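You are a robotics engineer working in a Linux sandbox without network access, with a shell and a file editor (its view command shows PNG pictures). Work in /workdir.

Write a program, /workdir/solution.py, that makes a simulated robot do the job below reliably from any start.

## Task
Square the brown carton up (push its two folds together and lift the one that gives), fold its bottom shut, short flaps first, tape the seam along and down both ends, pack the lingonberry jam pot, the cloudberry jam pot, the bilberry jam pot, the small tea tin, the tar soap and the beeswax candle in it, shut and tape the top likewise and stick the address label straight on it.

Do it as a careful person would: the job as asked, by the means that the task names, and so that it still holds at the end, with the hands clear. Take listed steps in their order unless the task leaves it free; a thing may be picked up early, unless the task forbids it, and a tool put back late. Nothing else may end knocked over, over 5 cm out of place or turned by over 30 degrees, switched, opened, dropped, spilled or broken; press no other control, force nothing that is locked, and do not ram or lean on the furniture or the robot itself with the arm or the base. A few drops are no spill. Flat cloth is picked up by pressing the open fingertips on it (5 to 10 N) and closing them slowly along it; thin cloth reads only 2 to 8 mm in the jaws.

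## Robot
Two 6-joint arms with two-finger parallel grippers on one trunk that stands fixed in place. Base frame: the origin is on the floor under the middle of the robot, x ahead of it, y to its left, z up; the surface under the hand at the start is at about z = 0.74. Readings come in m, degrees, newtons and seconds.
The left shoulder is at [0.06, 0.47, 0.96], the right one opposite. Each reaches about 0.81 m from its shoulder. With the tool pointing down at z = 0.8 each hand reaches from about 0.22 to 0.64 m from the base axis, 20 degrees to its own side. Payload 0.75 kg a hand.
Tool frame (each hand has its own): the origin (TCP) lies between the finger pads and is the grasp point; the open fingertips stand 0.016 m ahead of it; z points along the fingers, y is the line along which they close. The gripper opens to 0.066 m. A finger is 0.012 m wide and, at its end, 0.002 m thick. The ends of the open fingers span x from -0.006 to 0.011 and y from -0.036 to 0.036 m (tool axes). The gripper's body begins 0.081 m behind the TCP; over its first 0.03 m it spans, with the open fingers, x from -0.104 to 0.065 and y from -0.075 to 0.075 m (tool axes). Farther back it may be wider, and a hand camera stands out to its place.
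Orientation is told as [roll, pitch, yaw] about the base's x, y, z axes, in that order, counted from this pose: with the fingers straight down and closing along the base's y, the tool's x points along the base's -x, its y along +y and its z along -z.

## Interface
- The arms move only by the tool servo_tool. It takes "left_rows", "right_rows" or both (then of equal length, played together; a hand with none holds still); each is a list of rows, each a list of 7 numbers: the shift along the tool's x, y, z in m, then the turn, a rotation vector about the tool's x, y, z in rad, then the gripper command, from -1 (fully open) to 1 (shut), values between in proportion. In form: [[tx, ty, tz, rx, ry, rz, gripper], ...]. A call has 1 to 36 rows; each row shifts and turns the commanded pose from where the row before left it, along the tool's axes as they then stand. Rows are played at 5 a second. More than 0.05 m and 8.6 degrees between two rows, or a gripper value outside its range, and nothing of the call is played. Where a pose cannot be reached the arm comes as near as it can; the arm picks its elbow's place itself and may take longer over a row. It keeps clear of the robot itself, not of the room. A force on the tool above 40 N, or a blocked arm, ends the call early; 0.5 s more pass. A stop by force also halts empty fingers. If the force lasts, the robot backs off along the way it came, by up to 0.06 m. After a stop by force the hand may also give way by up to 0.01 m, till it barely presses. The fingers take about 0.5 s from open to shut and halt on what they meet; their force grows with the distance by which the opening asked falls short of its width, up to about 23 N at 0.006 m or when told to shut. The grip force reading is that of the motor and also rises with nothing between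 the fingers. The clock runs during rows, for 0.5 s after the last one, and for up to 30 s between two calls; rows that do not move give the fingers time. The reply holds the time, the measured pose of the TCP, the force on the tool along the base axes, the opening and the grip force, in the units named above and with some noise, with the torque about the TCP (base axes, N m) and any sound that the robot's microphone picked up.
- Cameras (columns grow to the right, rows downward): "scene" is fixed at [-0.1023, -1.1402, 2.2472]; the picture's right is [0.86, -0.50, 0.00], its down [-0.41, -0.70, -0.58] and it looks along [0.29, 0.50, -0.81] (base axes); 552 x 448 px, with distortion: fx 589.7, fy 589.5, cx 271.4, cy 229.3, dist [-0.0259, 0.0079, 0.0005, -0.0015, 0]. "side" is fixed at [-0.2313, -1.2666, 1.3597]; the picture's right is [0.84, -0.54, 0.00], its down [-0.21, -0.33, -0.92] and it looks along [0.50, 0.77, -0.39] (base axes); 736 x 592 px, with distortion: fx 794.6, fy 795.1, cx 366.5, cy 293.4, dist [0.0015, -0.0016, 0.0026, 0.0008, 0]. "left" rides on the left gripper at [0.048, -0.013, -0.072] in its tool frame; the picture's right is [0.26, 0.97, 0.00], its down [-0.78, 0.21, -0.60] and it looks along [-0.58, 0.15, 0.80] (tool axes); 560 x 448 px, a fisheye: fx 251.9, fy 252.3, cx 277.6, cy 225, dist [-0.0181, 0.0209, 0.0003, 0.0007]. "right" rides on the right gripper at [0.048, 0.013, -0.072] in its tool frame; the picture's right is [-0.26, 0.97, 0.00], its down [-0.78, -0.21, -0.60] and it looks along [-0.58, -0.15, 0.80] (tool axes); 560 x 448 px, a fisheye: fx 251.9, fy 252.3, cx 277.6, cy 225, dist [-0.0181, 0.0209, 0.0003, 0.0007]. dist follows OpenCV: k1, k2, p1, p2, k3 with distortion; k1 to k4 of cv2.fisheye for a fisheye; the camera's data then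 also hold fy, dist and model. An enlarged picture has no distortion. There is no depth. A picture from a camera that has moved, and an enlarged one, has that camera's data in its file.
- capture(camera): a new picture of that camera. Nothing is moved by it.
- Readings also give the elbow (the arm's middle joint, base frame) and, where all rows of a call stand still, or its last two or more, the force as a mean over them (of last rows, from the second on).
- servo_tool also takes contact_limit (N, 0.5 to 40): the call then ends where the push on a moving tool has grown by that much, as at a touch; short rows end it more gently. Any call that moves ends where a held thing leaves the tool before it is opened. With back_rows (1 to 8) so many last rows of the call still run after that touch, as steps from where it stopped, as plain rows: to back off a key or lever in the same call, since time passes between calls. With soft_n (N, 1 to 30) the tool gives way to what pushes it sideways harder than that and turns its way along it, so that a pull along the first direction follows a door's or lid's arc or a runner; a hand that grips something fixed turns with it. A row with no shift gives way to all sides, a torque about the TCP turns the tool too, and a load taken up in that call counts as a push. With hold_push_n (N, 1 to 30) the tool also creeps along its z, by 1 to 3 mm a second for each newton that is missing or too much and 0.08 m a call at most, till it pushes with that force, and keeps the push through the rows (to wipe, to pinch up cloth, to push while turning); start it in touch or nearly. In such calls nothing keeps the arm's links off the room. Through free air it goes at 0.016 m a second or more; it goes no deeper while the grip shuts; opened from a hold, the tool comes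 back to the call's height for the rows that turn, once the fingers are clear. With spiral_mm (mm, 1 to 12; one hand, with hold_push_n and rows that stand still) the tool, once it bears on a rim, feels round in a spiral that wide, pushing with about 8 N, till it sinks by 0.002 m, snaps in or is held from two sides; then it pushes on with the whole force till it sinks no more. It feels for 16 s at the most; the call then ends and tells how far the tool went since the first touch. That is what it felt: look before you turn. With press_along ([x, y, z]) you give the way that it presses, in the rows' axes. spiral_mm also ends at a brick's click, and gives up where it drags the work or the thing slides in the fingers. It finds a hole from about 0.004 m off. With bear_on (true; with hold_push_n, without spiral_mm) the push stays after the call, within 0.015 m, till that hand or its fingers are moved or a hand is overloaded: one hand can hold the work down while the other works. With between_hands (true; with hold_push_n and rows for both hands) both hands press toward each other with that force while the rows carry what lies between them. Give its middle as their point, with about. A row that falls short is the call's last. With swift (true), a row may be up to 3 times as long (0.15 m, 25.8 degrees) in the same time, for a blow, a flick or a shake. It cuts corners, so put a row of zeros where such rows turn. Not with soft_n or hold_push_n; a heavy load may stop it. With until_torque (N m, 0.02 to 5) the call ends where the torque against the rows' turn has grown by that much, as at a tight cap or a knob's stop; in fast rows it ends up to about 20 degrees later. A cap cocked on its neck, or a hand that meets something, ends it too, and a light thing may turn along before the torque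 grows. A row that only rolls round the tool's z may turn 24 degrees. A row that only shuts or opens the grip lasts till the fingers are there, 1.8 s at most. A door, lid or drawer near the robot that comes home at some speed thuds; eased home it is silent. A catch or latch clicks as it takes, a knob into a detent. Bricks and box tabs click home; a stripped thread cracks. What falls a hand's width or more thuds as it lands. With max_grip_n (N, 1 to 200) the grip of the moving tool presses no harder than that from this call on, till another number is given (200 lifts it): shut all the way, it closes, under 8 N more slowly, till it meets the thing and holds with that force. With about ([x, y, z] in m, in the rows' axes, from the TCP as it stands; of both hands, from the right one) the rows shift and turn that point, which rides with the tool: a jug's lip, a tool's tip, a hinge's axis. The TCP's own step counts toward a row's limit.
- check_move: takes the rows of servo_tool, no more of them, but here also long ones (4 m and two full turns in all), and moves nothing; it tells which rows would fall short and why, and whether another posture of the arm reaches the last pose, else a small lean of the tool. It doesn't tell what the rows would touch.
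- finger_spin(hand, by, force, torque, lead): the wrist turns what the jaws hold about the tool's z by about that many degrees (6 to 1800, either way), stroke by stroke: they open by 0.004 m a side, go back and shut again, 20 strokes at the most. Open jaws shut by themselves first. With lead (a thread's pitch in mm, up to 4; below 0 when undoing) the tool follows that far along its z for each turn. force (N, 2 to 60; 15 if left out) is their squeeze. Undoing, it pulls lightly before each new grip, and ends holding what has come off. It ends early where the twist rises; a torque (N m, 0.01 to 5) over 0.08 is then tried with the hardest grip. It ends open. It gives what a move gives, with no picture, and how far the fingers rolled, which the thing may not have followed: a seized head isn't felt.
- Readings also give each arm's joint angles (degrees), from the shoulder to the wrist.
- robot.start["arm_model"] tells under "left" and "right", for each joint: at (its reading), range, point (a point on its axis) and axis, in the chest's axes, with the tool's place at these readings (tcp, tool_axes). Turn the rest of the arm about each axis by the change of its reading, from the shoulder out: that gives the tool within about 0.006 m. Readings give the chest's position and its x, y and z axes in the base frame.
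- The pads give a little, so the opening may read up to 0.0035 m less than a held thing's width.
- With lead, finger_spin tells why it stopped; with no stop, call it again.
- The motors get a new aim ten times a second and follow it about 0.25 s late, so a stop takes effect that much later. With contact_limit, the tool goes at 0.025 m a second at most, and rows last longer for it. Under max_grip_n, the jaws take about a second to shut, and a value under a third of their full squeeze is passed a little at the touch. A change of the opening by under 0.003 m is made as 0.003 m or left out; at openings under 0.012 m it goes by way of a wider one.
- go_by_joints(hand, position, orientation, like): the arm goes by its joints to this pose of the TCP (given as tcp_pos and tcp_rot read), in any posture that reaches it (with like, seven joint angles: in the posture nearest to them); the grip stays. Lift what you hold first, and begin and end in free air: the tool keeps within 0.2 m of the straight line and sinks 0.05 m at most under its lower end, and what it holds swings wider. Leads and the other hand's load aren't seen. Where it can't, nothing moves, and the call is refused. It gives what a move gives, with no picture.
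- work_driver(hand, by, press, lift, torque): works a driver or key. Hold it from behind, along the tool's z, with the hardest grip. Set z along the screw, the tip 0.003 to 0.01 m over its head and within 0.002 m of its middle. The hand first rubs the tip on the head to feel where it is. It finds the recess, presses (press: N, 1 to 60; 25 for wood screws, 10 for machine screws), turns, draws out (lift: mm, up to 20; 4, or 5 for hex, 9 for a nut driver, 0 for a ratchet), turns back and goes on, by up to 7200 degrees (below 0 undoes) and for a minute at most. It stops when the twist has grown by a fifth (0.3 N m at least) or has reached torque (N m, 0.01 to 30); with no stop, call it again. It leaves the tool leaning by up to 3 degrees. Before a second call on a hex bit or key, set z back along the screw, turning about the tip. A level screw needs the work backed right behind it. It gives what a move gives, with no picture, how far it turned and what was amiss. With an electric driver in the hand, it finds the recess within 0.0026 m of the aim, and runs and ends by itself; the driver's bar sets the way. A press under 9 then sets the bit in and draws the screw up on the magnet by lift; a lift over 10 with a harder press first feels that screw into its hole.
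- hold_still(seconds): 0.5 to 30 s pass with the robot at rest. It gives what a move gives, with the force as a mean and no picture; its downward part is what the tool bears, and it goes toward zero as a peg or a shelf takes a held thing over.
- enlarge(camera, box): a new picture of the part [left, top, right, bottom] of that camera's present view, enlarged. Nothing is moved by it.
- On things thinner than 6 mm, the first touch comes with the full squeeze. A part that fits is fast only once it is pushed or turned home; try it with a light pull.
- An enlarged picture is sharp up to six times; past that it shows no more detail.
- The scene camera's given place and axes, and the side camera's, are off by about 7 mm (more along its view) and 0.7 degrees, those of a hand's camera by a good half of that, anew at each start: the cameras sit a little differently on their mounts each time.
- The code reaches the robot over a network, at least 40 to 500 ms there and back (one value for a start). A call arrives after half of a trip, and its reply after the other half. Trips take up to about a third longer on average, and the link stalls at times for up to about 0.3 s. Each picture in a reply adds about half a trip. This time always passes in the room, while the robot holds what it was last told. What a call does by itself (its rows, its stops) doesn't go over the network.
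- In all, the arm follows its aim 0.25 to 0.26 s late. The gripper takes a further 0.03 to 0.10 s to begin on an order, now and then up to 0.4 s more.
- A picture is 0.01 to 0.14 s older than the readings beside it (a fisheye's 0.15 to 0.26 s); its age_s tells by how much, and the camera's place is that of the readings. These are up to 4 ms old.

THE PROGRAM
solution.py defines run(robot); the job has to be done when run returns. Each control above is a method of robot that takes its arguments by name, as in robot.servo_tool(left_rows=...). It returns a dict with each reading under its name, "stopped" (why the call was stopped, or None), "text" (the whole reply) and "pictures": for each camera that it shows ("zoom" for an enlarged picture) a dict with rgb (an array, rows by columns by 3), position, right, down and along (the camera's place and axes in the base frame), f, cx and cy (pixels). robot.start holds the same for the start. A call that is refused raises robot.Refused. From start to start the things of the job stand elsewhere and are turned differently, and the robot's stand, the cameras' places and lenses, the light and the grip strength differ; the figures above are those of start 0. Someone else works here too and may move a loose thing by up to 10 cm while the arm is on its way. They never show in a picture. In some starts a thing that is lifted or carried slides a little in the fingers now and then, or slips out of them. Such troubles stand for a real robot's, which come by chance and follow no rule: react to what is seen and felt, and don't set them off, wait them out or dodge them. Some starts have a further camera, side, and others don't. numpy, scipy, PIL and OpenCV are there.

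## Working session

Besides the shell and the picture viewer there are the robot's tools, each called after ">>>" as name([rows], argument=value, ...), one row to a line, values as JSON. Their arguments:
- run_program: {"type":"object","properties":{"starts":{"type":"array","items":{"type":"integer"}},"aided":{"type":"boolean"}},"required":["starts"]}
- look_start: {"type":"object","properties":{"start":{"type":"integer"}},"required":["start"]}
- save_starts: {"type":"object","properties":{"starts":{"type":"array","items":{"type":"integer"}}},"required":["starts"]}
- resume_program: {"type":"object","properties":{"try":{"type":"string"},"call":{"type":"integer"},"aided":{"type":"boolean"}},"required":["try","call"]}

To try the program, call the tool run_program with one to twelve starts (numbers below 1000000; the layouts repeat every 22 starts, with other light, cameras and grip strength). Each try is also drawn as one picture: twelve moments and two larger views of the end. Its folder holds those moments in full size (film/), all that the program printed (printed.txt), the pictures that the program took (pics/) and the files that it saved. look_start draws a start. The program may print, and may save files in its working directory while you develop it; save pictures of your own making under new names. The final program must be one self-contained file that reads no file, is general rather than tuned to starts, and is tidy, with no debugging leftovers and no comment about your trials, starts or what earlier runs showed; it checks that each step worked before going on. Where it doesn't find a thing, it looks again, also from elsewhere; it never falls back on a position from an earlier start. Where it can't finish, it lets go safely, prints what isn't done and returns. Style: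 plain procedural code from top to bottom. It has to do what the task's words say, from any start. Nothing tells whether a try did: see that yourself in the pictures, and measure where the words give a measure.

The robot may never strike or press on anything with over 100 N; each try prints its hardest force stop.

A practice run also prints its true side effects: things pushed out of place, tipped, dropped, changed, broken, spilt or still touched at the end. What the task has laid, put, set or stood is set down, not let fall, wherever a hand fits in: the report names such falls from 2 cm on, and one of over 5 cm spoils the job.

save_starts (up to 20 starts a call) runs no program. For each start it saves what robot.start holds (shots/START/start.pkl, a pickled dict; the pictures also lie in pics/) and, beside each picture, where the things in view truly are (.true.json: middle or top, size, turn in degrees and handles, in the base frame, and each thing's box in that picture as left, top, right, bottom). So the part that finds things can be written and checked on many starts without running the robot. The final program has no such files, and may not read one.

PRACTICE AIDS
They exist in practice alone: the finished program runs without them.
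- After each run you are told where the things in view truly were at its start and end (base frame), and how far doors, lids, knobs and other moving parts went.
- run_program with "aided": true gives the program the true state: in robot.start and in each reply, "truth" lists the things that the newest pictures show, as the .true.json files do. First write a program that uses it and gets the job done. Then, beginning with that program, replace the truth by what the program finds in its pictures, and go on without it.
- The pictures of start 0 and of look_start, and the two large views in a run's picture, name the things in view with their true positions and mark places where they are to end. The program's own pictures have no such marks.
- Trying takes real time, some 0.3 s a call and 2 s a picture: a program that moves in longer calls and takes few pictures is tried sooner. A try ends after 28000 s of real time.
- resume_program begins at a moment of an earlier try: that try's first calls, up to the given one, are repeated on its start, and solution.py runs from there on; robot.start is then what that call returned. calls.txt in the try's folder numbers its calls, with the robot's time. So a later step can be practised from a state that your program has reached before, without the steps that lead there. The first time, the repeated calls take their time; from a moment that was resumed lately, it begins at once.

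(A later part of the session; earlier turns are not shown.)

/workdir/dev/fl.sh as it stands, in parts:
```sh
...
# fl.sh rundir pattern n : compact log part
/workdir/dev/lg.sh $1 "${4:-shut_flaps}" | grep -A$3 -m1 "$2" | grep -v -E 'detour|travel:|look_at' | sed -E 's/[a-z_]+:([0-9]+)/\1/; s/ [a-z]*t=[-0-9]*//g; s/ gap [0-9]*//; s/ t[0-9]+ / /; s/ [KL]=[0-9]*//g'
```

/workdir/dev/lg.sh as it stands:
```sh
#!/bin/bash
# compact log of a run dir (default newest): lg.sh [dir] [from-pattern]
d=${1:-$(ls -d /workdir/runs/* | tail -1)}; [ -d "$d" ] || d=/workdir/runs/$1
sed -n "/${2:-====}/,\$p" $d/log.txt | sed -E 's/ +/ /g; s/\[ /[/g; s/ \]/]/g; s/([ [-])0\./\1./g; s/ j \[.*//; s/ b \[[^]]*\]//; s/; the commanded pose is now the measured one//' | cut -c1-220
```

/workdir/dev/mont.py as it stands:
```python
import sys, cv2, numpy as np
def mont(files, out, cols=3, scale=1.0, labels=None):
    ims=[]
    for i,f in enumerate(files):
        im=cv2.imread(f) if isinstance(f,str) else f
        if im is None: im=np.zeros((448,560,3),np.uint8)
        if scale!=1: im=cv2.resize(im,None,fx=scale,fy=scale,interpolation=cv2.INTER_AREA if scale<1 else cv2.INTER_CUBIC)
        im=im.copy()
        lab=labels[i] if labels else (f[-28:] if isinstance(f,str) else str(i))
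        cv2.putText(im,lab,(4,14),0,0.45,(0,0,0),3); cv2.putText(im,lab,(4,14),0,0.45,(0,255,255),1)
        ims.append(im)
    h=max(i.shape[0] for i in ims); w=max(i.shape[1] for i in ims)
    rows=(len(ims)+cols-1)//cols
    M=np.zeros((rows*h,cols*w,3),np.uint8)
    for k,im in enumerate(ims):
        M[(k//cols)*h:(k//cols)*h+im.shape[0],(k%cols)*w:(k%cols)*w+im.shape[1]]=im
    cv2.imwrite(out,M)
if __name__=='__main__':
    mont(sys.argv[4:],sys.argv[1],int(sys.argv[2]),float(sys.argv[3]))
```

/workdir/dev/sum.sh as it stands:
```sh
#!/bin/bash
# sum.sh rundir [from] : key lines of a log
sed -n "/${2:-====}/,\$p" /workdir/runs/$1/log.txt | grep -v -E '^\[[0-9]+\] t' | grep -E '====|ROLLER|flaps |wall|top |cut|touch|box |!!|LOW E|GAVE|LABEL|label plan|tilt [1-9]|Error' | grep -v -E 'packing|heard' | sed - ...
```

```bash
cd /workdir
cat > dev/tp.sh <<'EOF'
#!/bin/bash
# tp.sh run : taping digest
/workdir/dev/sum.sh $1 'tape_seam' | grep -E '^==+ (tape|lab)' | sed -E 's/ROLLER true //g; s/\.([] ,])/\1/g; s/ top at \[([-0-9]+) [^]]*\] ([0-9])\|/\1:\2 /g; s/lean /L/g; s/tilt /T/g; s/yaw /Y/g; s/LABEL //g; s/ True//g; s/ read / r/g' | cut -c1-1100
EOF
chmod +x dev/tp.sh; for s in 8 14; do dev/tp.sh 085_start$s; grep -c snap runs/085_start$s/log.txt; done
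```

```text
==== tape_seam 316 t443| [133 24 -16] L5 T97 Y-0 r[144 4 -19]| [122 28 -16] L8 T98 Y-4 r[124 3 -18]| [120 -28 -13] L8 T99 Y-4 r[115 -55 -15]| [146 -21 -5] L8 T100 Y-3 r[141 -50 -8]|wall 1 False 8 0| [148 48 -6] L8 T99 Y-3 r[145 21 -8]| [122 42 -11] L13 T98 Y-2 r[104 18 -11]| [120 11 -8] L14 T98 Y-1 r[101 -14 -9]|wall 1 8 .016|wall at -.005 -.014| [94 17 14] L12 T98 Y-2 r[83 -5 13]| top found 3 [83 -15 13]| [94 8 14] L13 T101 Y-2 r[82 -22 13]|78:1 66:0 53:1 40:1 26:1 14:0  [22 -4 14] L12 T99 Y-1 r[14 -33 14]|2:1 -12:1 -25:1 -38:0 -48:1 -61:1 -73:1 -85:0 -96:1 -116:0 -126:0  [-126 -8 -7] L10 T96 Y-2 r[-126 -39 -2]| [-139 -10 -40] L59 T92 Y3 r[-144 -17 -16]| [-122 -16 -60] L51 T96 Y-4 r[-108 -14 -19]| [-125 -72 -57] L50 T96 Y-3 r[-104 -74 -15]| [-149 -80 -45] L55 T94 Y-4 r[-134 -79 -5]|wall -1 False 61 0| [-156 -1 -67] L53 T95 Y-4 r[-143 -2 -28]| [-121  -77] L49 T96 Y-5 r[-99 2 -33]| [-128 -74 -79] L47 T98 Y-16 r[-84 -66 -26]| [-157 -91 -47] L58 T94 Y-14 r[-133 -78 -11]|wall -1 False 61 .016| [-164 -11 -37] L55 T94 Y-12 r[-142 -2 -]| [-123 -9 -43] L52 T96 Y-12 r[-101 2 -7]|wall -1 61 .0
== tape_seam 808 t1140| [146 37 -8] L7 T100 Y-1 r[144 4 -20]| [120 33 -7] L10 T100 Y-2 r[113  -18]| [121 10 -4] L11 T100 Y-1 r[112 -24 -15]|wall 1 8 0|wall at .004 -.024| [98 18 17] L10 T101 Y-3 r[94 -17 6]| top found 1 [93 -18 2]| [96 8 13] L10 T101 Y-1 r[94 -24 2]|89:0 76:1 65:0 52:1 39:1 25:1 13:1  [13 2 13] L9 T100 Y-4 r[13 -34 4]| top at [ -34 4] 0|-12:1 -24:1 -35:0 -48:1 -60:1 -72:1 -83:0 -103:1 -113:0 -123:0  [-127 -5 -5] L8 T98 Y-1 r[-123 -39 -11]| [-146 -11 -32] L58 T92 Y3 r[-143 -16 -15]| [-120 -7 -48] L54 T94 Y3 r[-115 -14 -20]|wall -1 61 0|cut 16 False
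== lab 904 t1284| box taped [.382 -.121] -6.0 {90, 90, 90, 90}|label plan ('left', (30, 35, 90))| [.396, -.126, .89] -97.0 42 [.854, .926]| [.395, -.122, .885] -96.0 43 [.848, .922]| [.386, -.123, .849] -96.0 0 [.839, .859]| [.383, -.12, .84] -95.0 0 [.839, .84]| [.383, -.12, .84] -95.0 0 [.84, .84]| box taped [.382 -.12] -6.0 {90, 90, 90, 90}| [.383, -.12, .84] -95.0 0 [.84, .84]
2
==== tape_seam 250 t443| [152 26 -20] L11 T95 Y5 r[143 4 -19]| [124 20 -19] L14 T94 Y6 r[107  -19]| [121 -35 -16] L15 T95 Y4 r[100 -57 -15]| [149 -28 -10] L10 T96 Y4 r[139 -49 -8]|wall 1 False 8 0| [153 45 -22] L10 T95 Y3 r[143 23 -20]| [124 35 -14] L16 T93 Y6 r[98 18 -12]| [123 5 -11] L17 T95 Y4 r[92 -19 -9]|wall 1 8 .016|wall at -.015 -.018| [81 13 13] L13 T96 Y4 r[71 -9 17]| top found 0 [71 -9 17]| [80 11 13] L12 T96 Y3 r[70 -10 17]|65:0 53:1 40:1 28:1 13:0  [23 - 12] L13 T94 Y6 r[13 -19 17]|2:1 -11:1 -24:0 -36:1 -48:1 -59:0 -71:1 -80:1 -91:0 -102:1 -118:0 -140:0  [-127 -2 ] L11 T93 Y5 r[-140 -24 6]| [-135 25 -7] L64 T90 Y7 r[-144 -1 -16]| [-121 20 -25] L58 T94 Y2 r[-116 1 -15]| [-120 13 -27] L57 T95 Y1 r[-115 -5 -16]|wall -1 61 0|cut 16 False
== tape_seam 680 t1220| [149 19 -19] L10 T94 Y4 r[142 4 -20]| [120 15 -18] L15 T93 Y7 r[101 1 -18]| [122 -38 -14] L17 T94 Y6 r[96 -54 -15]| [148 -29 -9] L9 T95 Y5 r[138 -43 -9]|wall 1 False 8 0| [155 38 -19] L11 T94 Y2 r[143 22 -17]| [119 33 -13] L17 T93 Y5 r[89 18 -12]| [121 12 -10] L18 T94 Y5 r[90 -5 -9]|wall 1 8 .016|wall at -.016 -.005| [81 19 11] L13 T94 Y4 r[73 8 15]| top found 2 [74 2 15]| [83 10 12] L13 T96 Y4 r[74 -6 15]|69:0 57:1 42:0 29:1 15:1  [24 -4 11] L13 T94 Y4 r[15 -20 15]|2:1 -10:0 -21:1 -33:1 -46:0 -58:1 -71:1 -83:0 -93:1 -106:1 -125:0 -135:0  [-125 -10 -8] L11 T93 Y3 r[-135 -24 1]| [-131 20 -7] L64 T90 Y7 r[-143  -14]| [-122 14 -30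] L57 T93 Y2 r[-120 2 -18]|wall -1 61 0|cut 16 False
== lab 806 t1438| box taped [.384 -.123] -6.0 {90, 90, 90, 90}|label plan ('left', (30, 0, 90))| [.398, -.124, .891] -93.0 41 [.854, .928]| [.394, -.121, .875] -97.0 40 [.84, .911]| [.394, -.123, .888] -96.0 41 [.85, .925]| [.386, -.121, .853] -100.0 12 [.839, .866]| [.383, -.122, .84] -100.0 0 [.839, .84]| [.383, -.122, .84] -100.0 0 [.839, .84]| box taped [.384 -.123] -6.0 {90, 90, 90, 90}| [.383, -.122, .84] -100.0 0 [.839, .84]
2
```

```bash
cd /workdir && dev/lg.sh 085_start1 '====  sq' | grep -v -E 'feel|touch_down|detour|travel:' | sed -E 's/ gap [0-9]*//; s/ t[0-9]+ / /; s/ [a-z]*[tb]=[-0-9]*//g' | cut -c1-110 | head -60
```

```text
==== sq 147 00:36:19
[149] T pop_open:721 l p [.379 -.032 .843] e [-4 5 -10] [1 1 0] F [-5 6 2]
[155] pop_open:722 l p [.38 -.036 .753] e [-3 1 2] [0 0 0] F [-9 13 13]
[157] T pop_open:723 r p [.439 -.445 .854] e [-1 0 -1] [0 0 0] F [1 1 4]
[163] pop_open:725 r p [.439 -.445 .767] e [-1 0 0] [0 0 0] F [2 0 3]
[164] pop_open:734 r p [.432 -.41 .761] e [1 -26 -6] [0 0 -2] F [9 -12 -1]
[165] pop_open:737 r p [.422 -.379 .82] e [-7 -2 -11] [0 2 0] F [-1 -1 -6]
[166] pop_open:741 r p [.419 -.348 .848] e [-6 -3 -11] [0 2 0] F [0 0 -5]
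[167] pop_open:744 r p [.432 -.434 .807] e [-5 0 -1] [0 1 0] F [-5 0 2]
[168] pop_open:745 l p [.378 -.014 .764] e [-2 3 -16] [1 1 0] F [8 -9 -8]
GAVE WAY True .007
 @169 K=178 L=2 R=2 [.398, -.149, .742] -83.0 0
[170] fold_over:762 l p [.381 -.027 .78] e [0 0 -1] [0 0 0] F [-1 0 4]
[175] fold_over:763 l p [.381 -.027 .761] e [0 0 5] [-1 0 0] F [-8 12 12]
[176] fold_over:766 r p [.437 -.442 .776] e [-2 0 0] [0 0 0] F [0 0 4]
[186] fold_over:774 r p [.431 -.398 .777] e [-1 -7 -7] [-1 1 0] F [6 -4 -8]
 @187 K=178 L=2 R=2 [.395, -.139, .745] -82.0 2
[188] fold_over:774 r p [.43 -.396 .8] e [-1 -14 -4] [-1 1 0] F [1 -9 -6]
 @189 K=178 L=2 R=2 [.395, -.138, .752] -81.0 6
[190] fold_over:774 r p [.434 -.392 .825] e [5 -23 -1] [-1 0 0] F [1 -17 -4]
 @191 K=178 L=2 R=2 [.397, -.137, .76] -80.0 10
[192] !! ['stopped in row 5 (right hand): the arm was blocked (hand on something outside)']
[192] fold_over:774 r p [.44 -.386 .842] e [0 0 0] [0 0 0] F [5 1 2]
 @193 K=178 L=2 R=2 [.399, -.138, .742] -79.0 0
[194] fold_over:774 r p [.418 -.331 .856] e [-5 -4 -9] [0 1 0] F [-1 -1 -6]
 @195 K=178 L=2 R=2 [.399, -.138, .742] -79.0 0
[196] fold_over:774 r p [.421 -.301 .888] e [1 0 5] [0 -1 0] F [-8 -6 0]
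 @197 K=178 L=2 R=2 [.399, -.138, .742] -79.0 0
[198] fold_over:774 r p [.415 -.272 .899] e [0 0 2] [0 0 0] F [-8 -7 -1]
 @199 K=178 L=2 R=2 [.399, -.138, .742] -79.0 0
[200] fold_over:777 r p [.409 -.241 .884] e [-2 -2 0] [0 0 0] F [-7 -9 1]
[201] fold_over:778 l p [.363 .13 .939] e [4 -1 2] [-1 1 0] F [7 -7 -4]
[203] fold_over:780 r p [.398 -.15 .843] e [0 -3 0] [-1 0 0] F [-5 -6 2]
 @204 K=178 L=2 [.399, -.138, .742] -79.0 0
[205] fold_over:783 r p [.414 -.264 .89] e [0 -2 -7] [-1 0 0] F [9 9 -2]
[206] fold_over:784 r p [.425 -.341 .971] e [0 1 -6] [0 0 0] F [9 6 -1]
[207] T look_at:1474 r p [.291 -.305 1.014] e [-1 0 -4] [-1 1 0] F [6 1 3]
 @210 K=178 L=2 R=2 [.399, -.138, .742] -79.0 0
==== st 210 00:37:42
 LOW EASE (travel) -5 right stand_up:795
[211] go_by_joints REFUSED it found no way there; nothing moved
[212] go_by_joints REFUSED it found no way there; nothing moved
GAVE UP the right arm finds no way
==== end 212 00:37:43
```

```bash
cd /workdir && ls runs/085_start14 | grep -E '_(lab|flip)_' | grep png | tr '\n' ' '; python3 dev/mont.py v/a.png 3 0.72 $(ls runs/085_start14/p*_flip_*.png | head -3) $(ls runs/085_start14/p*_lab_*.png | head -2) $(ls runs/085_start14/p*_lab_left.png | sed -n 3p)
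```

```text
p378_flip_left.png p380_flip_right.png p381_flip_scene.png p382_flip_side.png p394_flip_side.png p396_flip_side.png p398_flip_side.png p400_flip_side.png p402_flip_side.png p410_flip_left.png p412_flip_right.png p413_flip_scene.png p414_flip_side.png p809_lab_left.png p811_lab_right.png p812_lab_scene.png p813_lab_side.png p818_lab_left.png p823_lab_left.png p824_lab_scene.png p825_lab_side.png p827_lab_left.png p828_lab_scene.png p829_lab_side.png p831_lab_left.png p832_lab_scene.png p833_lab_side.png p836_lab_scene.png p837_lab_side.png p840_lab_scene.png p841_lab_side.png p859_lab_scene.png p860_lab_side.png p865_lab_left.png p867_lab_right.png p868_lab_scene.png p869_lab_side.png p870_lab_scene.png p871_lab_side.png 
```

View /workdir/v/a.png

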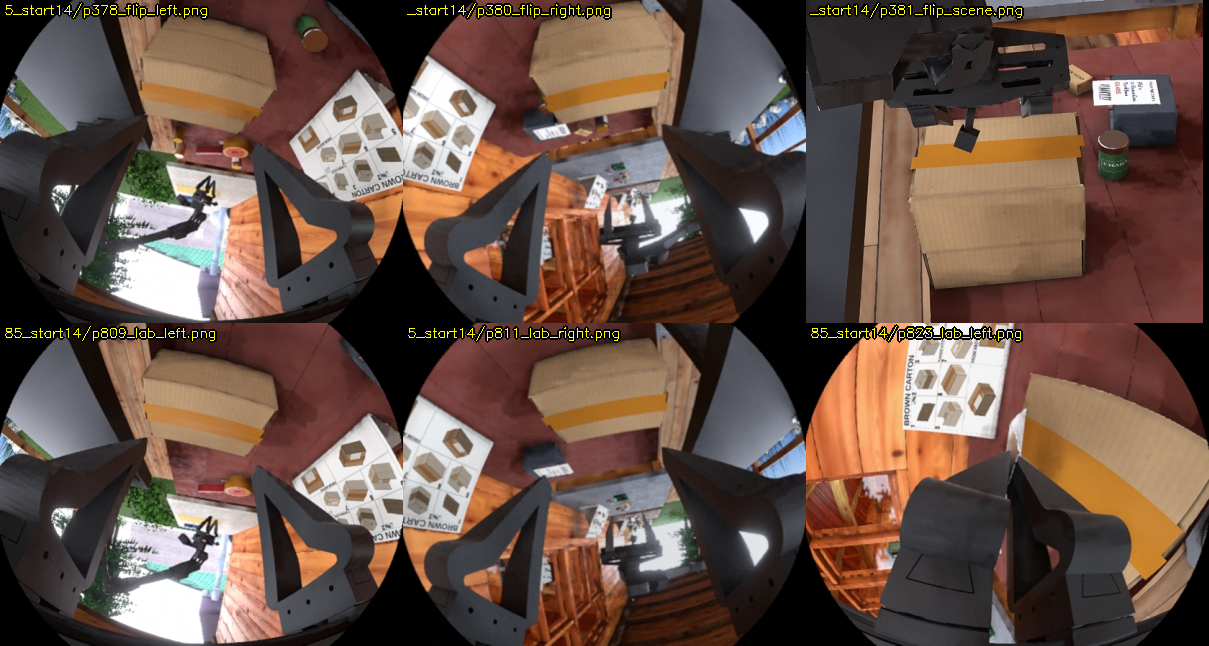

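```bash
cd /workdir && python3 dev/mont.py v/a.png 4 0.42 runs/085_start14/p39[468]_flip_side.png runs/085_start14/p400_flip_side.png $(ls runs/085_start8/p*_flip_side.png | sed -n 2,5p) runs/085_start14/p82[45]_lab_s*.png runs/085_start14/p87[01]_lab_s*.png
```

```text
(no output)
```

View /workdir/v/a.png

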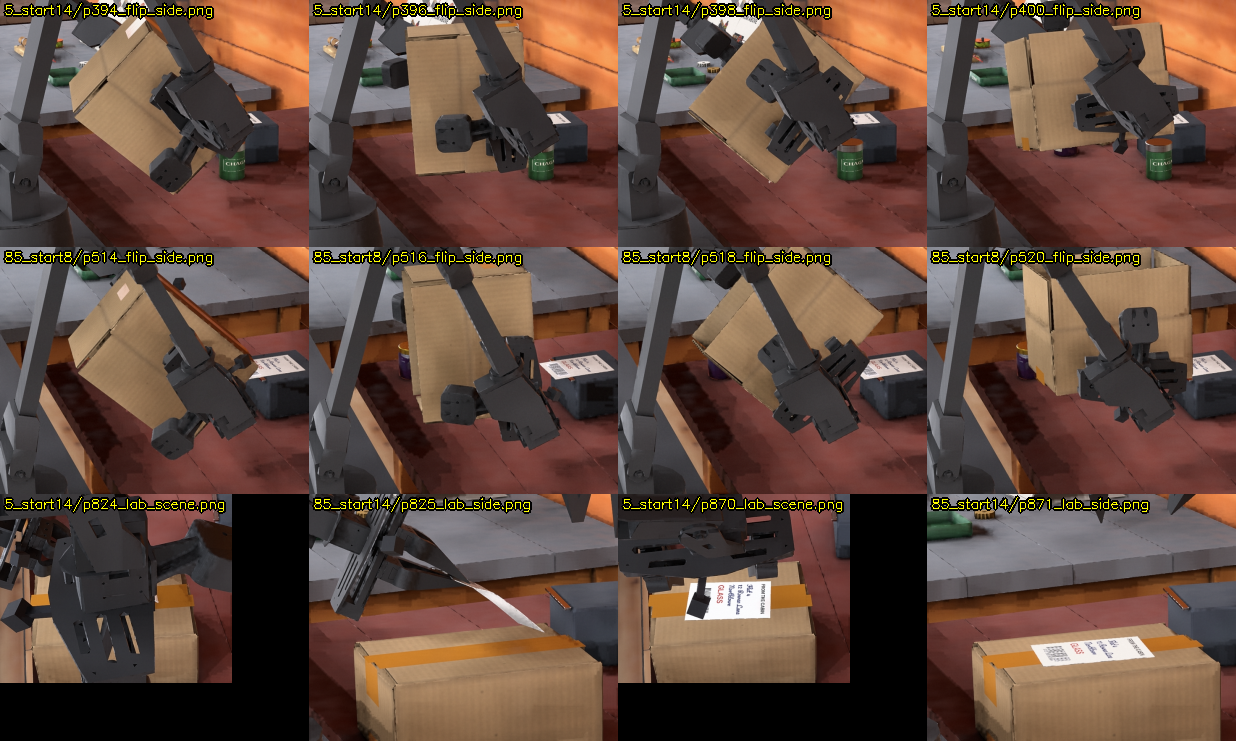

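```bash
cd /workdir && for d in runs/07[4-9]_* runs/08[0-5]_*; do [ -f $d/log.txt ] && grep -q "GAVE WAY" $d/log.txt && echo -n "${d#runs/}: " && grep -A2 "GAVE WAY" $d/log.txt | grep -E "GAVE|@" | sed -E 's/GAVE WAY (.).* 0.00/\1/; s/.* R=([0-9]+).*/R\1/; s/.* L=([0-9]+).*/L\1/' | tr '\n' ' ' && echo -n "| "; done | sed 's/_start/:/g'; echo; for s in 8 20; do dev/lg.sh 085_start$s '====  sq' | grep -E 'pop_open:7(2[25]|3|4[01])|GAVE' | sed -E 's/ gap [0-9]*//; s/ t[0-9]+ / /; s/pop_open://; s/\] \[[^]]*\] F/] F/' | cut -c1-80 | head -22; done
```

```text
074:1: T7 R11 | 074:11: T7 R10 | 074:13: T7 R12 | 074:8: T7 R12 | 075:1: T7 R11 | 075:11: T7 R11 | 075:13: T7 R12 | 075:8: T7 R12 | 076:1: T7 R11 | 076:11: T7 R11 | 076:2: T7 R12 | 078:1: T7 R11 | 078:11: T7 R11 | 078:13: T7 R12 | 079:1: T7 R11 | 079:11: T7 R11 | 079:14: T7 R12 | 079:8: T7 R12 | 083:11: T7 R11 | 083:13: T7 R12 | 083:14: T7 R12 | 083:9: T7 R11 | 084:11: T7 R10 | 084:13: T7 R12 | 084:14: T7 R11 | 084:9: T7 R12 | 085:1: T7 R2 | 085:14: T7 R12 | 085:20: T7 R12 | 085:8: T7 R12 | 
[158] 722 l p [.402 -.037 .752] e [-1 1 2] F [-10 12 13]
[167] 725 r p [.409 -.45 .762] e [-1 -1 0] F [-2 -2 4]
[168] 734 r p [.412 -.409 .761] e [3 -21 -1] F [1 -12 5]
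[169] 737 r p [.407 -.404 .816] e [-1 -22 -11] F [1 -10 -6]
[170] 737 r p [.409 -.394 .821] e [-1 -25 -10] F [0 -12 -3]
[171] 741 r p [.414 -.378 .848] e [4 -31 -6] F [-2 -15 3]
GAVE WAY True .007
[129] 722 l p [.32 -.046 .749] e [-1 1 5] F [-6 11 15]
[138] 725 r p [.314 -.46 .767] e [0 -1 1] F [-2 0 3]
[139] 734 r p [.318 -.411 .766] e [3 -14 0] F [-3 -12 5]
[140] 737 r p [.319 -.397 .824] e [-2 -14 -6] F [-2 -9 -5]
[141] 741 r p [.326 -.377 .855] e [4 -27 -3] F [-5 -23 10]
GAVE WAY True .007
GAVE UP the flaps could not be shut
```

```bash
cd /workdir && dev/sum.sh 085_start20 '====  sq' | cut -c1-1500;  dev/lg.sh 085_start20 '====  sq' | grep '@' | sed -E 's/ [a-z]*[tb]=[-0-9]*//g' | head -16 | tr '\n' '|'
```

```text
==== sq 119 t169|[137] !! ['stopped in row 2 (right hand): the force on the tool passed its limit at 44 N (the readings are from after the stop)|GAVE WAY True .007|[170] !! ['stopped in row 4 (right hand): the force on the tool passed its limit at 45 N (the readings are from after the stop)
== st 188 t263| box open [.362 -.097] -5.0 {.0, 1, -.1, -1}| box open [.37 -.096] -1.0 {.0, 1, -.1, -1}| box open [.382 -.108] -11.0 {.0, 1, -.1, -1}| box open [.38 -.103] -8.0 {.0, 1, -.1, -1}
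== shut_flaps(HIGH) 251 t355| box far [.381 -.105] -11.0 {54, 1, -1, -1}| box far [.371 -.104] -10.0 {54, 59, -1, -1}| box left [.366 -.124] -18.0 {54, 75, 6, -1}| box open [.364 -.128] -19.0 {54, 70, 1, -1}| LOW EASE (travel) -7 left begin_left_flap:928| box left [.356 -.146] -25.0 {53, 79, 6, -1}| LOW EASE -6 left let_up:225|[317] !! ['left hand out of reach, approached as far as the arm can: row 5 (row 5: the arm is stretched; short by .021 m and .0 de| LOW EASE -3 left shut_flaps:985| LOW EASE (travel) -14 left look_at:1474| box open [.351 -.15] -27.0 {53, 72, .9, -1}|GAVE UP the flaps could not be shut
== end 328 t466|
 @144 K=168 L=12 R=12 [.332, -.16, .742] -91.0 0| @165 K=164 L=16 R=16 [.333, -.142, .742] -91.0 0| @167 K=154 L=26 R=26 [.334, -.142, .742] -91.0 0| @169 K=144 L=36 R=36 [.335, -.142, .742] -90.0 0| @171 K=140 L=40 R=40 [.337, -.142, .743] -90.0 1| @173 K=122 L=58 R=58 [.336, -.142, .742] -91.0 0| @175 K=101 L=79 R=79 [.336, -.142, .742] -91.0 0| @177 K=83 L=97 R=97 [.335, -.145, .742] -93.0 1| @182 K=45 R=135 [.338, -.115, .742] -96.0 0| @188 K=89 L=91 R=91 [.338, -.113, .742] -95.0 0| @202 K=92 L=88 R=88 [.371, -.021, .864] 175.0 90| @203 K=92 L=88 R=88 [.371, -.021, .864] 175.0 90| @218 K=93 L=87 R=87 [.376, -.019, .864] 179.0 90| @219 K=93 L=87 R=87 [.376, -.019, .864] 179.0 90| @234 K=94 L=86 R=86 [.402, -.034, .864] 169.0 90| @235 K=94 L=86 R=86 [.402, -.034, .864] 169.0 90|
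```

```bash
cd /workdir && dev/lg.sh 085_start20 '====  shut' | grep -E -A8 -m1 'T begin_left_flap.* r ' | sed -E 's/ gap [0-9]*//; s/ t[0-9]+ / /; s/begin_left_flap://' | cut -c1-150; dev/lg.sh 085_start8 '====  shut' | grep -E -A8 -m1 'T begin_left_flap.* r ' | sed -E 's/ gap [0-9]*//; s/ t[0-9]+ / /; s/begin_left_flap://' | cut -c1-150; ls runs/085_start20/*shut*side.png | head -4; python3 dev/mont.py v/a.png 3 0.55 $(ls runs/085_start20/*shut*side.png | sed -n 3,4p) $(ls runs/085_start8/*shut*side.png | sed -n 3p)
```

```text
[277] T 933 r p [.377 -.093 1.053] e [0 -1 -4] [0 0 0] F [1 -1 3]
[278] 934 l p [.461 -.046 1.01] e [0 0 -6] [1 0 0] F [0 -1 3]
[278] 934 r p [.377 -.093 1.004] e [-1 -1 -4] [0 0 0] F [0 1 3]
[279] 937 l p [.462 -.047 .989] e [1 1 1] [0 0 0] F [-2 2 4]
[280] 938 r p [.395 -.1 .888] e [3 0 1] [0 0 0] F [4 5 3]
 @281 bb=-1 K=93 fb=-2 lb=54 L=87 rb=119 R=87 [.385, -.034, .864] 170.0 90
[282] 940 l p [.458 -.085 .988] e [4 5 10] [-1 0 0] F [-9 10 9]
 @283 K=89 fb=6 ft=-3 lb=55 L=91 rb=120 R=91 [.388, -.049, .864] 162.0 90
[284] 942 r p [.39 -.111 .942] e [-1 -3 -15] [-2 1 0] F [1 0 -6]
[275] T 933 r p [.369 -.1 1.053] e [0 -1 -4] [0 1 0] F [0 0 3]
[276] 934 l p [.448 -.047 1.011] e [0 0 -6] [1 0 0] F [1 -1 4]
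[276] 934 r p [.368 -.1 1.004] e [0 -2 -3] [0 0 0] F [-1 1 3]
[277] 937 l p [.449 -.048 .993] e [1 1 5] [-1 0 0] F [-7 6 7]
[278] 938 r p [.388 -.107 .892] e [5 -2 5] [0 -1 0] F [1 -1 8]
 @279 bb=-2 K=93 fb=-0 lb=112 L=87 rb=113 R=87 [.374, -.037, .864] 174.0 90
[280] 940 l p [.445 -.089 .983] e [2 3 5] [0 0 0] F [-9 9 7]
 @281 bb=-2 K=93 fb=31 lb=113 L=87 rb=114 R=87 [.375, -.037, .864] 173.0 90
[282] 942 r p [.38 -.115 .942] e [-2 -2 -16] [-2 1 0] F [2 1 -5]
runs/085_start20/p261_shut_flaps_side.png
runs/085_start20/p272_shut_flaps_side.png
runs/085_start20/p281_shut_flaps_side.png
runs/085_start20/p283_shut_flaps_side.png
```

View /workdir/v/a.png

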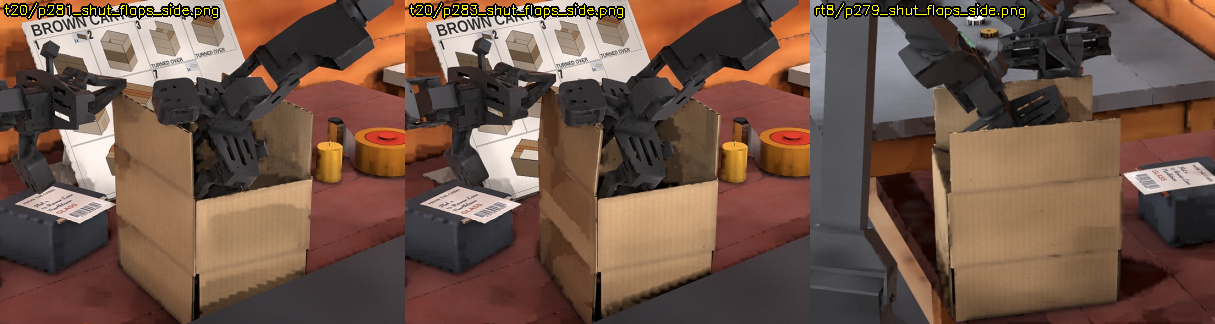

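```bash
cd /workdir; wc -l src/*.py dev/*.py; cat src/a_motion.py
```

```text
   291 src/a_motion.py
   305 src/c_goods.py
   387 src/d_carton.py
   196 src/e_tape.py
    69 src/f_flip.py
   111 src/g_label.py
    75 dev/aid.py
    11 dev/build.py
    28 dev/carve.py
    28 dev/coll.py
    97 dev/dry.py
    30 dev/e.py
    18 dev/e_close.py
    35 dev/e_flip.py
    44 dev/e_hold.py
    19 dev/e_overfold.py
    23 dev/e_short.py
    20 dev/e_stand.py
    25 dev/e_tip2.py
     1 dev/exp.py
    72 dev/flaps.py
    46 dev/geo.py
   172 dev/lib.py
     9 dev/mk.py
    19 dev/mont.py
    21 dev/ov.py
    22 dev/scan.py
     4 dev/src.py
    28 dev/t1.py
    24 dev/t2.py
    25 dev/t3.py
    20 dev/t4.py
    15 dev/t5.py
    11 dev/t6.py
    19 dev/t7.py
    18 dev/t8.py
    14 dev/tab.py
     9 dev/tab2.py
    10 dev/tv.py
    90 dev/x.py
  2461 total
"""Squares up a flat carton, seals its bottom, packs it, seals its top and labels it."""
import math

import cv2
import numpy as np
from scipy.spatial.transform import Rotation

X, Y, Z = np.eye(3)
HANDS = ('left', 'right')
OPEN, SHUT = -1.0, 1.0
TABLE = 0.74
STRAIGHT_DOWN = np.diag([-1.0, 1.0, -1.0])
SHOULDER = {'left': np.array([0.06, 0.47, 0.96]), 'right': np.array([0.06, -0.47, 0.96])}
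UPPER_ARM, FOREARM, WRIST_TO_TCP = 0.3058, 0.3, 0.1997
JOINT_LOW = np.array([-175, -100, -5, -172, -100, -172])
JOINT_HIGH = np.array([175, 68, 160, 172, 122, 172])
JOINT_SIGN = {'left': np.array([-1, 1, 1, -1, 1, -1]), 'right': np.ones(6)}

S = {}  # the robot, its newest readings, what the hands were told and where things were seen


class GiveUp(Exception):
    """A step could not be done."""


# ---------------------------------------------------------------- geometry

def vec(*values):
    return np.array(values, float)


def unit(v):
    return v / np.linalg.norm(v)


def heading(az):
    return vec(math.cos(math.radians(az)), math.sin(math.radians(az)), 0)


def axes_of(az):
    return heading(az), heading(az + 90)


def sloping(direction, degrees):
    return math.cos(math.radians(degrees)) * direction + math.sin(math.radians(degrees)) * Z


def azimuth(v):
    return float(np.degrees(np.arctan2(v[1], v[0])))


def wrap(angle, period=360):
    return (angle + period / 2) % period - period / 2


def spin(rotvec):
    return cv2.Rodrigues(np.asarray(rotvec, float))[0]


def rotvec_of(R):
    return cv2.Rodrigues(R)[0].ravel()


def turn(axis, degrees):
    return spin(axis * math.radians(degrees))


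def pointing(az, pitch=90, roll=0):
    """Tool axes for fingers that point to az, pitch below level. Roll 0 has the hand's camera below them."""
    return turn(Z, az) @ turn(Y, pitch - 90) @ STRAIGHT_DOWN @ turn(Z, -roll)


def grip_for(gap):
    return float(np.clip(1 - gap / 0.033, OPEN, SHUT))


def raised(pose, by):
    return (pose[0] + by * Z, *pose[1:])


def between(a, b, steps):
    """The poses from a (left out) to b."""
    rv = rotvec_of(a[1].T @ b[1])
    return [(a[0] + (b[0] - a[0]) * k / steps, a[1] @ spin(rv * k / steps)) for k in range(1, steps + 1)]


def steps_for(a, b, length, degrees):
    angle = np.degrees(np.linalg.norm(rotvec_of(a[1].T @ b[1])))
    return max(1, int(np.ceil(max(np.linalg.norm(b[0] - a[0]) / length, angle / degrees) - 1e-6)))


# ---------------------------------------------------------------- the arms

def postures(hand, p, R):
    """The wrist's distance from the shoulder and the two sets of joint angles that reach a pose."""
    x, y, z = (p - WRIST_TO_TCP * R[:, 2] - SHOULDER[hand]).tolist()
    reach = math.sqrt(x * x + y * y + z * z)
    m = min(max(reach, 0.05), UPPER_ARM + FOREARM - 1e-4)
    waist, rise = math.atan2(y, x), math.atan2(z, math.hypot(x, y))
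    lift = rise + math.acos((UPPER_ARM ** 2 + m * m - FOREARM ** 2) / (2 * UPPER_ARM * m))
    slope = math.acos((FOREARM ** 2 + m * m - UPPER_ARM ** 2) / (2 * FOREARM * m)) - rise
    cw, sw, cs, ss = math.cos(waist), math.sin(waist), math.cos(slope), math.sin(slope)
    M = (np.array([[cw * cs, sw * cs, -ss], [-sw, cw, 0], [cw * ss, sw * ss, cs]]) @ R).tolist()
    bend, twist = math.atan2(math.hypot(M[1][2], M[2][2]), M[0][2]), math.atan2(M[1][2], -M[2][2])
    ct, st = math.cos(twist), math.sin(twist)
    roll = math.atan2(math.sin(bend) * M[0][1] + math.cos(bend) * (ct * M[2][1] - st * M[1][1]), ct * M[1][1] + st * M[2][1])
    waist, lift, slope, twist, bend, roll = map(math.degrees, (waist, lift, slope, twist, bend, roll))
    arm = [waist, 78.8 - lift, slope + 11.2 + lift]
    return reach, np.array([arm + [twist, bend, roll], arm + [wrap(twist + 180), -bend, wrap(roll + 180)]])


def pose_of(hand, q):
    """The tool's pose at these joint angles."""
    lift = 78.8 - q[1]
    slope = q[2] - 11.2 - lift
    wrist = SHOULDER[hand] + UPPER_ARM * sloping(heading(q[0]), lift) + FOREARM * sloping(heading(q[0]), -slope)
    R = turn(Z, q[0]) @ turn(Y, slope) @ turn(X, q[3]) @ turn(Y, q[4]) @ turn(X, q[5]) @ np.c_[-Z, Y, X]
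    return wrist + WRIST_TO_TCP * R[:, 2], R


def ease(reach, q):
    """How far a posture is from the joints' ends, full stretch and a straight wrist, in about degrees."""
    return min((0.6 - reach) * 500, np.minimum(q - JOINT_LOW, JOINT_HIGH - q).min(), abs(q[4]) - 6)


def ease_along(hand, q, ways):
    """The least ease on the path through ways, for an arm that starts in posture q."""
    least = 90.0
    for a, b in zip([ways[0]] + list(ways), ways):
        for p, R in between(a, b, steps_for(a, b, 0.04, 10)):
            reach, options = postures(hand, p, R)
            changes = wrap(options - q)
            q = q + changes[np.abs(changes).sum(axis=1).argmin()]
            least = min(least, ease(reach, q))
    return least


def best_posture(hand, ways):
    """The ease of a path and the posture to begin it in."""
    now = joints(hand)
    rated = [(ease_along(hand, q, ways), q) for q in postures(hand, *ways[0][:2])[1]]
    return max(rated, key=lambda r: min(r[0], 12) - 0.01 * np.abs(r[1] - now).max())


def call(name, **args):
    reply = getattr(S['robot'], name)(**args)
    if 'left_tcp_pos' in reply:
        S['now'] = reply
    S['heard'] += ' '.join(line for line in reply['text'].split('\n') if line.startswith('heard'))
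    return reply


def joints(hand):
    return np.delete(np.array(S['now'][hand + '_joint angles'], float), 2) * JOINT_SIGN[hand]


def tool(hand):
    """The pose that the tool is read at."""
    R = Rotation.from_euler('xyz', S['now'][hand + '_tcp_rot'], degrees=True).as_matrix()
    return np.array(S['now'][hand + '_tcp_pos'], float), R @ STRAIGHT_DOWN


def gap(hand):
    return S['now'][hand + '_finger_gap']


def reset_aim(hand, p, R):
    S['aim'][hand] = S['told'][hand] = (p, R)
    S['bias'][hand] = np.zeros(6)


def move(left=None, right=None, speed=0.15, rate=38, rest=1, **options):
    """Lead the hands through lists of (position, axes[, grip]). Tells whether they were not stopped."""
    ways = {h: w for h, w in zip(HANDS, (left, right)) if w}
    rows = {h: [] for h in ways}
    for i in range(max(map(len, ways.values()))):
        goals = {}
        for h, w in ways.items():
            p, R, *grip = w[min(i, len(w) - 1)]
            S['aim'][h] = (p, R)
            S['grip'][h] = grip[0] if grip else S['grip'][h]
            goals[h] = (p + S['bias'][h][:3], spin(S['bias'][h][3:]) @ R)
        steps = max(steps_for(S['told'][h], goals[h], speed / 5, rate / 5) for h in ways)
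        for h in ways:
            for p, R in between(S['told'][h], goals[h], steps):
                p0, R0 = S['told'][h]
                rows[h].append([*map(float, R0.T @ (p - p0)), *map(float, rotvec_of(R0.T @ R)), S['grip'][h]])
                S['told'][h] = (p, R)
    for h in ways:
        rows[h] += [[0.0] * 6 + [S['grip'][h]]] * rest
    for i in range(0, max(map(len, rows.values())), 36):
        reply = call('servo_tool', **{h + '_rows': r[i:i + 36] for h, r in rows.items()}, **options)
        if reply['stopped'] or 'out of reach' in reply['text']:
            for h in ways:
                reset_aim(h, *tool(h))
            return False
    return True


def go(hand, *ways, **options):
    return move(**{hand: list(ways)}, **options)


def shift(hand, *offsets, **options):
    """Move the aim by offsets, each counted from where it is now."""
    p, R = S['aim'][hand]
    return go(hand, *[(p + d, R) for d in offsets], **options)


def set_grip(hand, grip, rest=4):
    return go(hand, (*S['aim'][hand], grip), rest=rest)


def press_down(hand, push, offset, **options):
    """Move by an offset while the robot keeps a downward push. The aim follows as the tool creeps down."""
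    p, R = S['aim'][hand]
    done = go(hand, (p + offset, R), hold_push_n=push, press_along=(R.T @ -Z).tolist(), **options)
    crept = tool(hand)[0][2] - S['aim'][hand][0][2]
    S['aim'][hand], S['told'][hand] = raised(S['aim'][hand], crept), raised(S['told'][hand], crept)
    return done


def let_up(hand, by=0.06):
    """Lift a hand that has pressed down. The robot aimed deeper than it was told, so the lag is taken anew."""
    if shift(hand, by * Z, speed=0.1):
        trim(hand, gain=1)


def trim(hand, free=None, gain=0.85):
    """The joints are soft: from now on, ask for as much more as the tool fell short, except along free."""
    (p, R), (q, Q) = S['aim'][hand], tool(hand)
    short = p - q
    if free is not None:
        short -= free * (short @ free)
    S['bias'][hand] = S['bias'][hand] + gain * np.r_[short, rotvec_of(R @ Q.T)]


def detour(hand, goal, q):
    """By how much to rise first and to come down last, so that a move by the joints clears what stands on the table."""
    blocks, now, rated = obstacles(), S['aim'][hand], []
    wanted = min(0.05, room_for(now, blocks) - 0.008, room_for(goal, blocks) - 0.008)
    for up, down in ((0, 0), (0.06, 0), (0, 0.06), (0.06, 0.06), (0.12, 0), (0, 0.12), (0.12, 0.06), (0.06, 0.12), (0.12, 0.12), (0.2, 0.12), (0.12, 0.2)):
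        ends = []
        for pose, like, by in ((now, joints(hand), up), (goal, q, down)):
            reach, options = postures(hand, *raised(pose, by)[:2])
            nearest = options[np.abs(options - like).sum(axis=1).argmin()]
            ends += [nearest] if by == 0 or ease(reach, nearest) > 0 else []
        if len(ends) == 2:
            room = min(room_for(pose_of(hand, ends[0] + s * (ends[1] - ends[0])), blocks) for s in np.linspace(0.05, 0.95, 15))
            rated.append((room, up, down))
            if room > wanted:
                break
    return max(rated)[1:]


def swing_to(hand, pose, q):
    """Go by the joints to a pose, in the posture nearest to q. Tells whether there was a way."""
    rpy = Rotation.from_matrix(pose[1] @ STRAIGHT_DOWN).as_euler('xyz', degrees=True)
    try:
        call('go_by_joints', hand=hand, position=pose[0].tolist(), orientation=rpy.tolist(),
             like=np.insert(q * JOINT_SIGN[hand], 2, 0).tolist())
    except S['robot'].Refused:
        return False
    reset_aim(hand, *pose)
    return True


def travel(hand, *ways):
    """Go through free air to the first of ways, in the posture that suits all of them."""
    q = best_posture(hand, ways)[1]
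    up, down = detour(hand, ways[0][:2], q)
    if up:
        shift(hand, up * Z, rest=0)
    if len(ways[0]) > 2 and ways[0][2] != S['grip'][hand]:
        set_grip(hand, ways[0][2], rest=0)
    goal = raised(ways[0], down)[:2]
    if not swing_to(hand, goal, q):
        start, options = joints(hand), postures(hand, *goal)[1]
        end = options[np.abs(options - q).sum(axis=1).argmin()]
        for part in (start + s * (end - start) for s in (1 / 3, 2 / 3, 1)):
            part[4] = math.copysign(max(abs(part[4]), 8), part[4])
            if not swing_to(hand, pose_of(hand, part), part):
                raise GiveUp(f'the {hand} arm finds no way')
    if down:
        go(hand, ways[0])


def begin(robot):
    S.update(robot=robot, now=robot.start, heard='', aim={}, told={}, bias={}, grip={h: OPEN for h in HANDS})
    for hand in HANDS:
        reset_aim(hand, *tool(hand))
```

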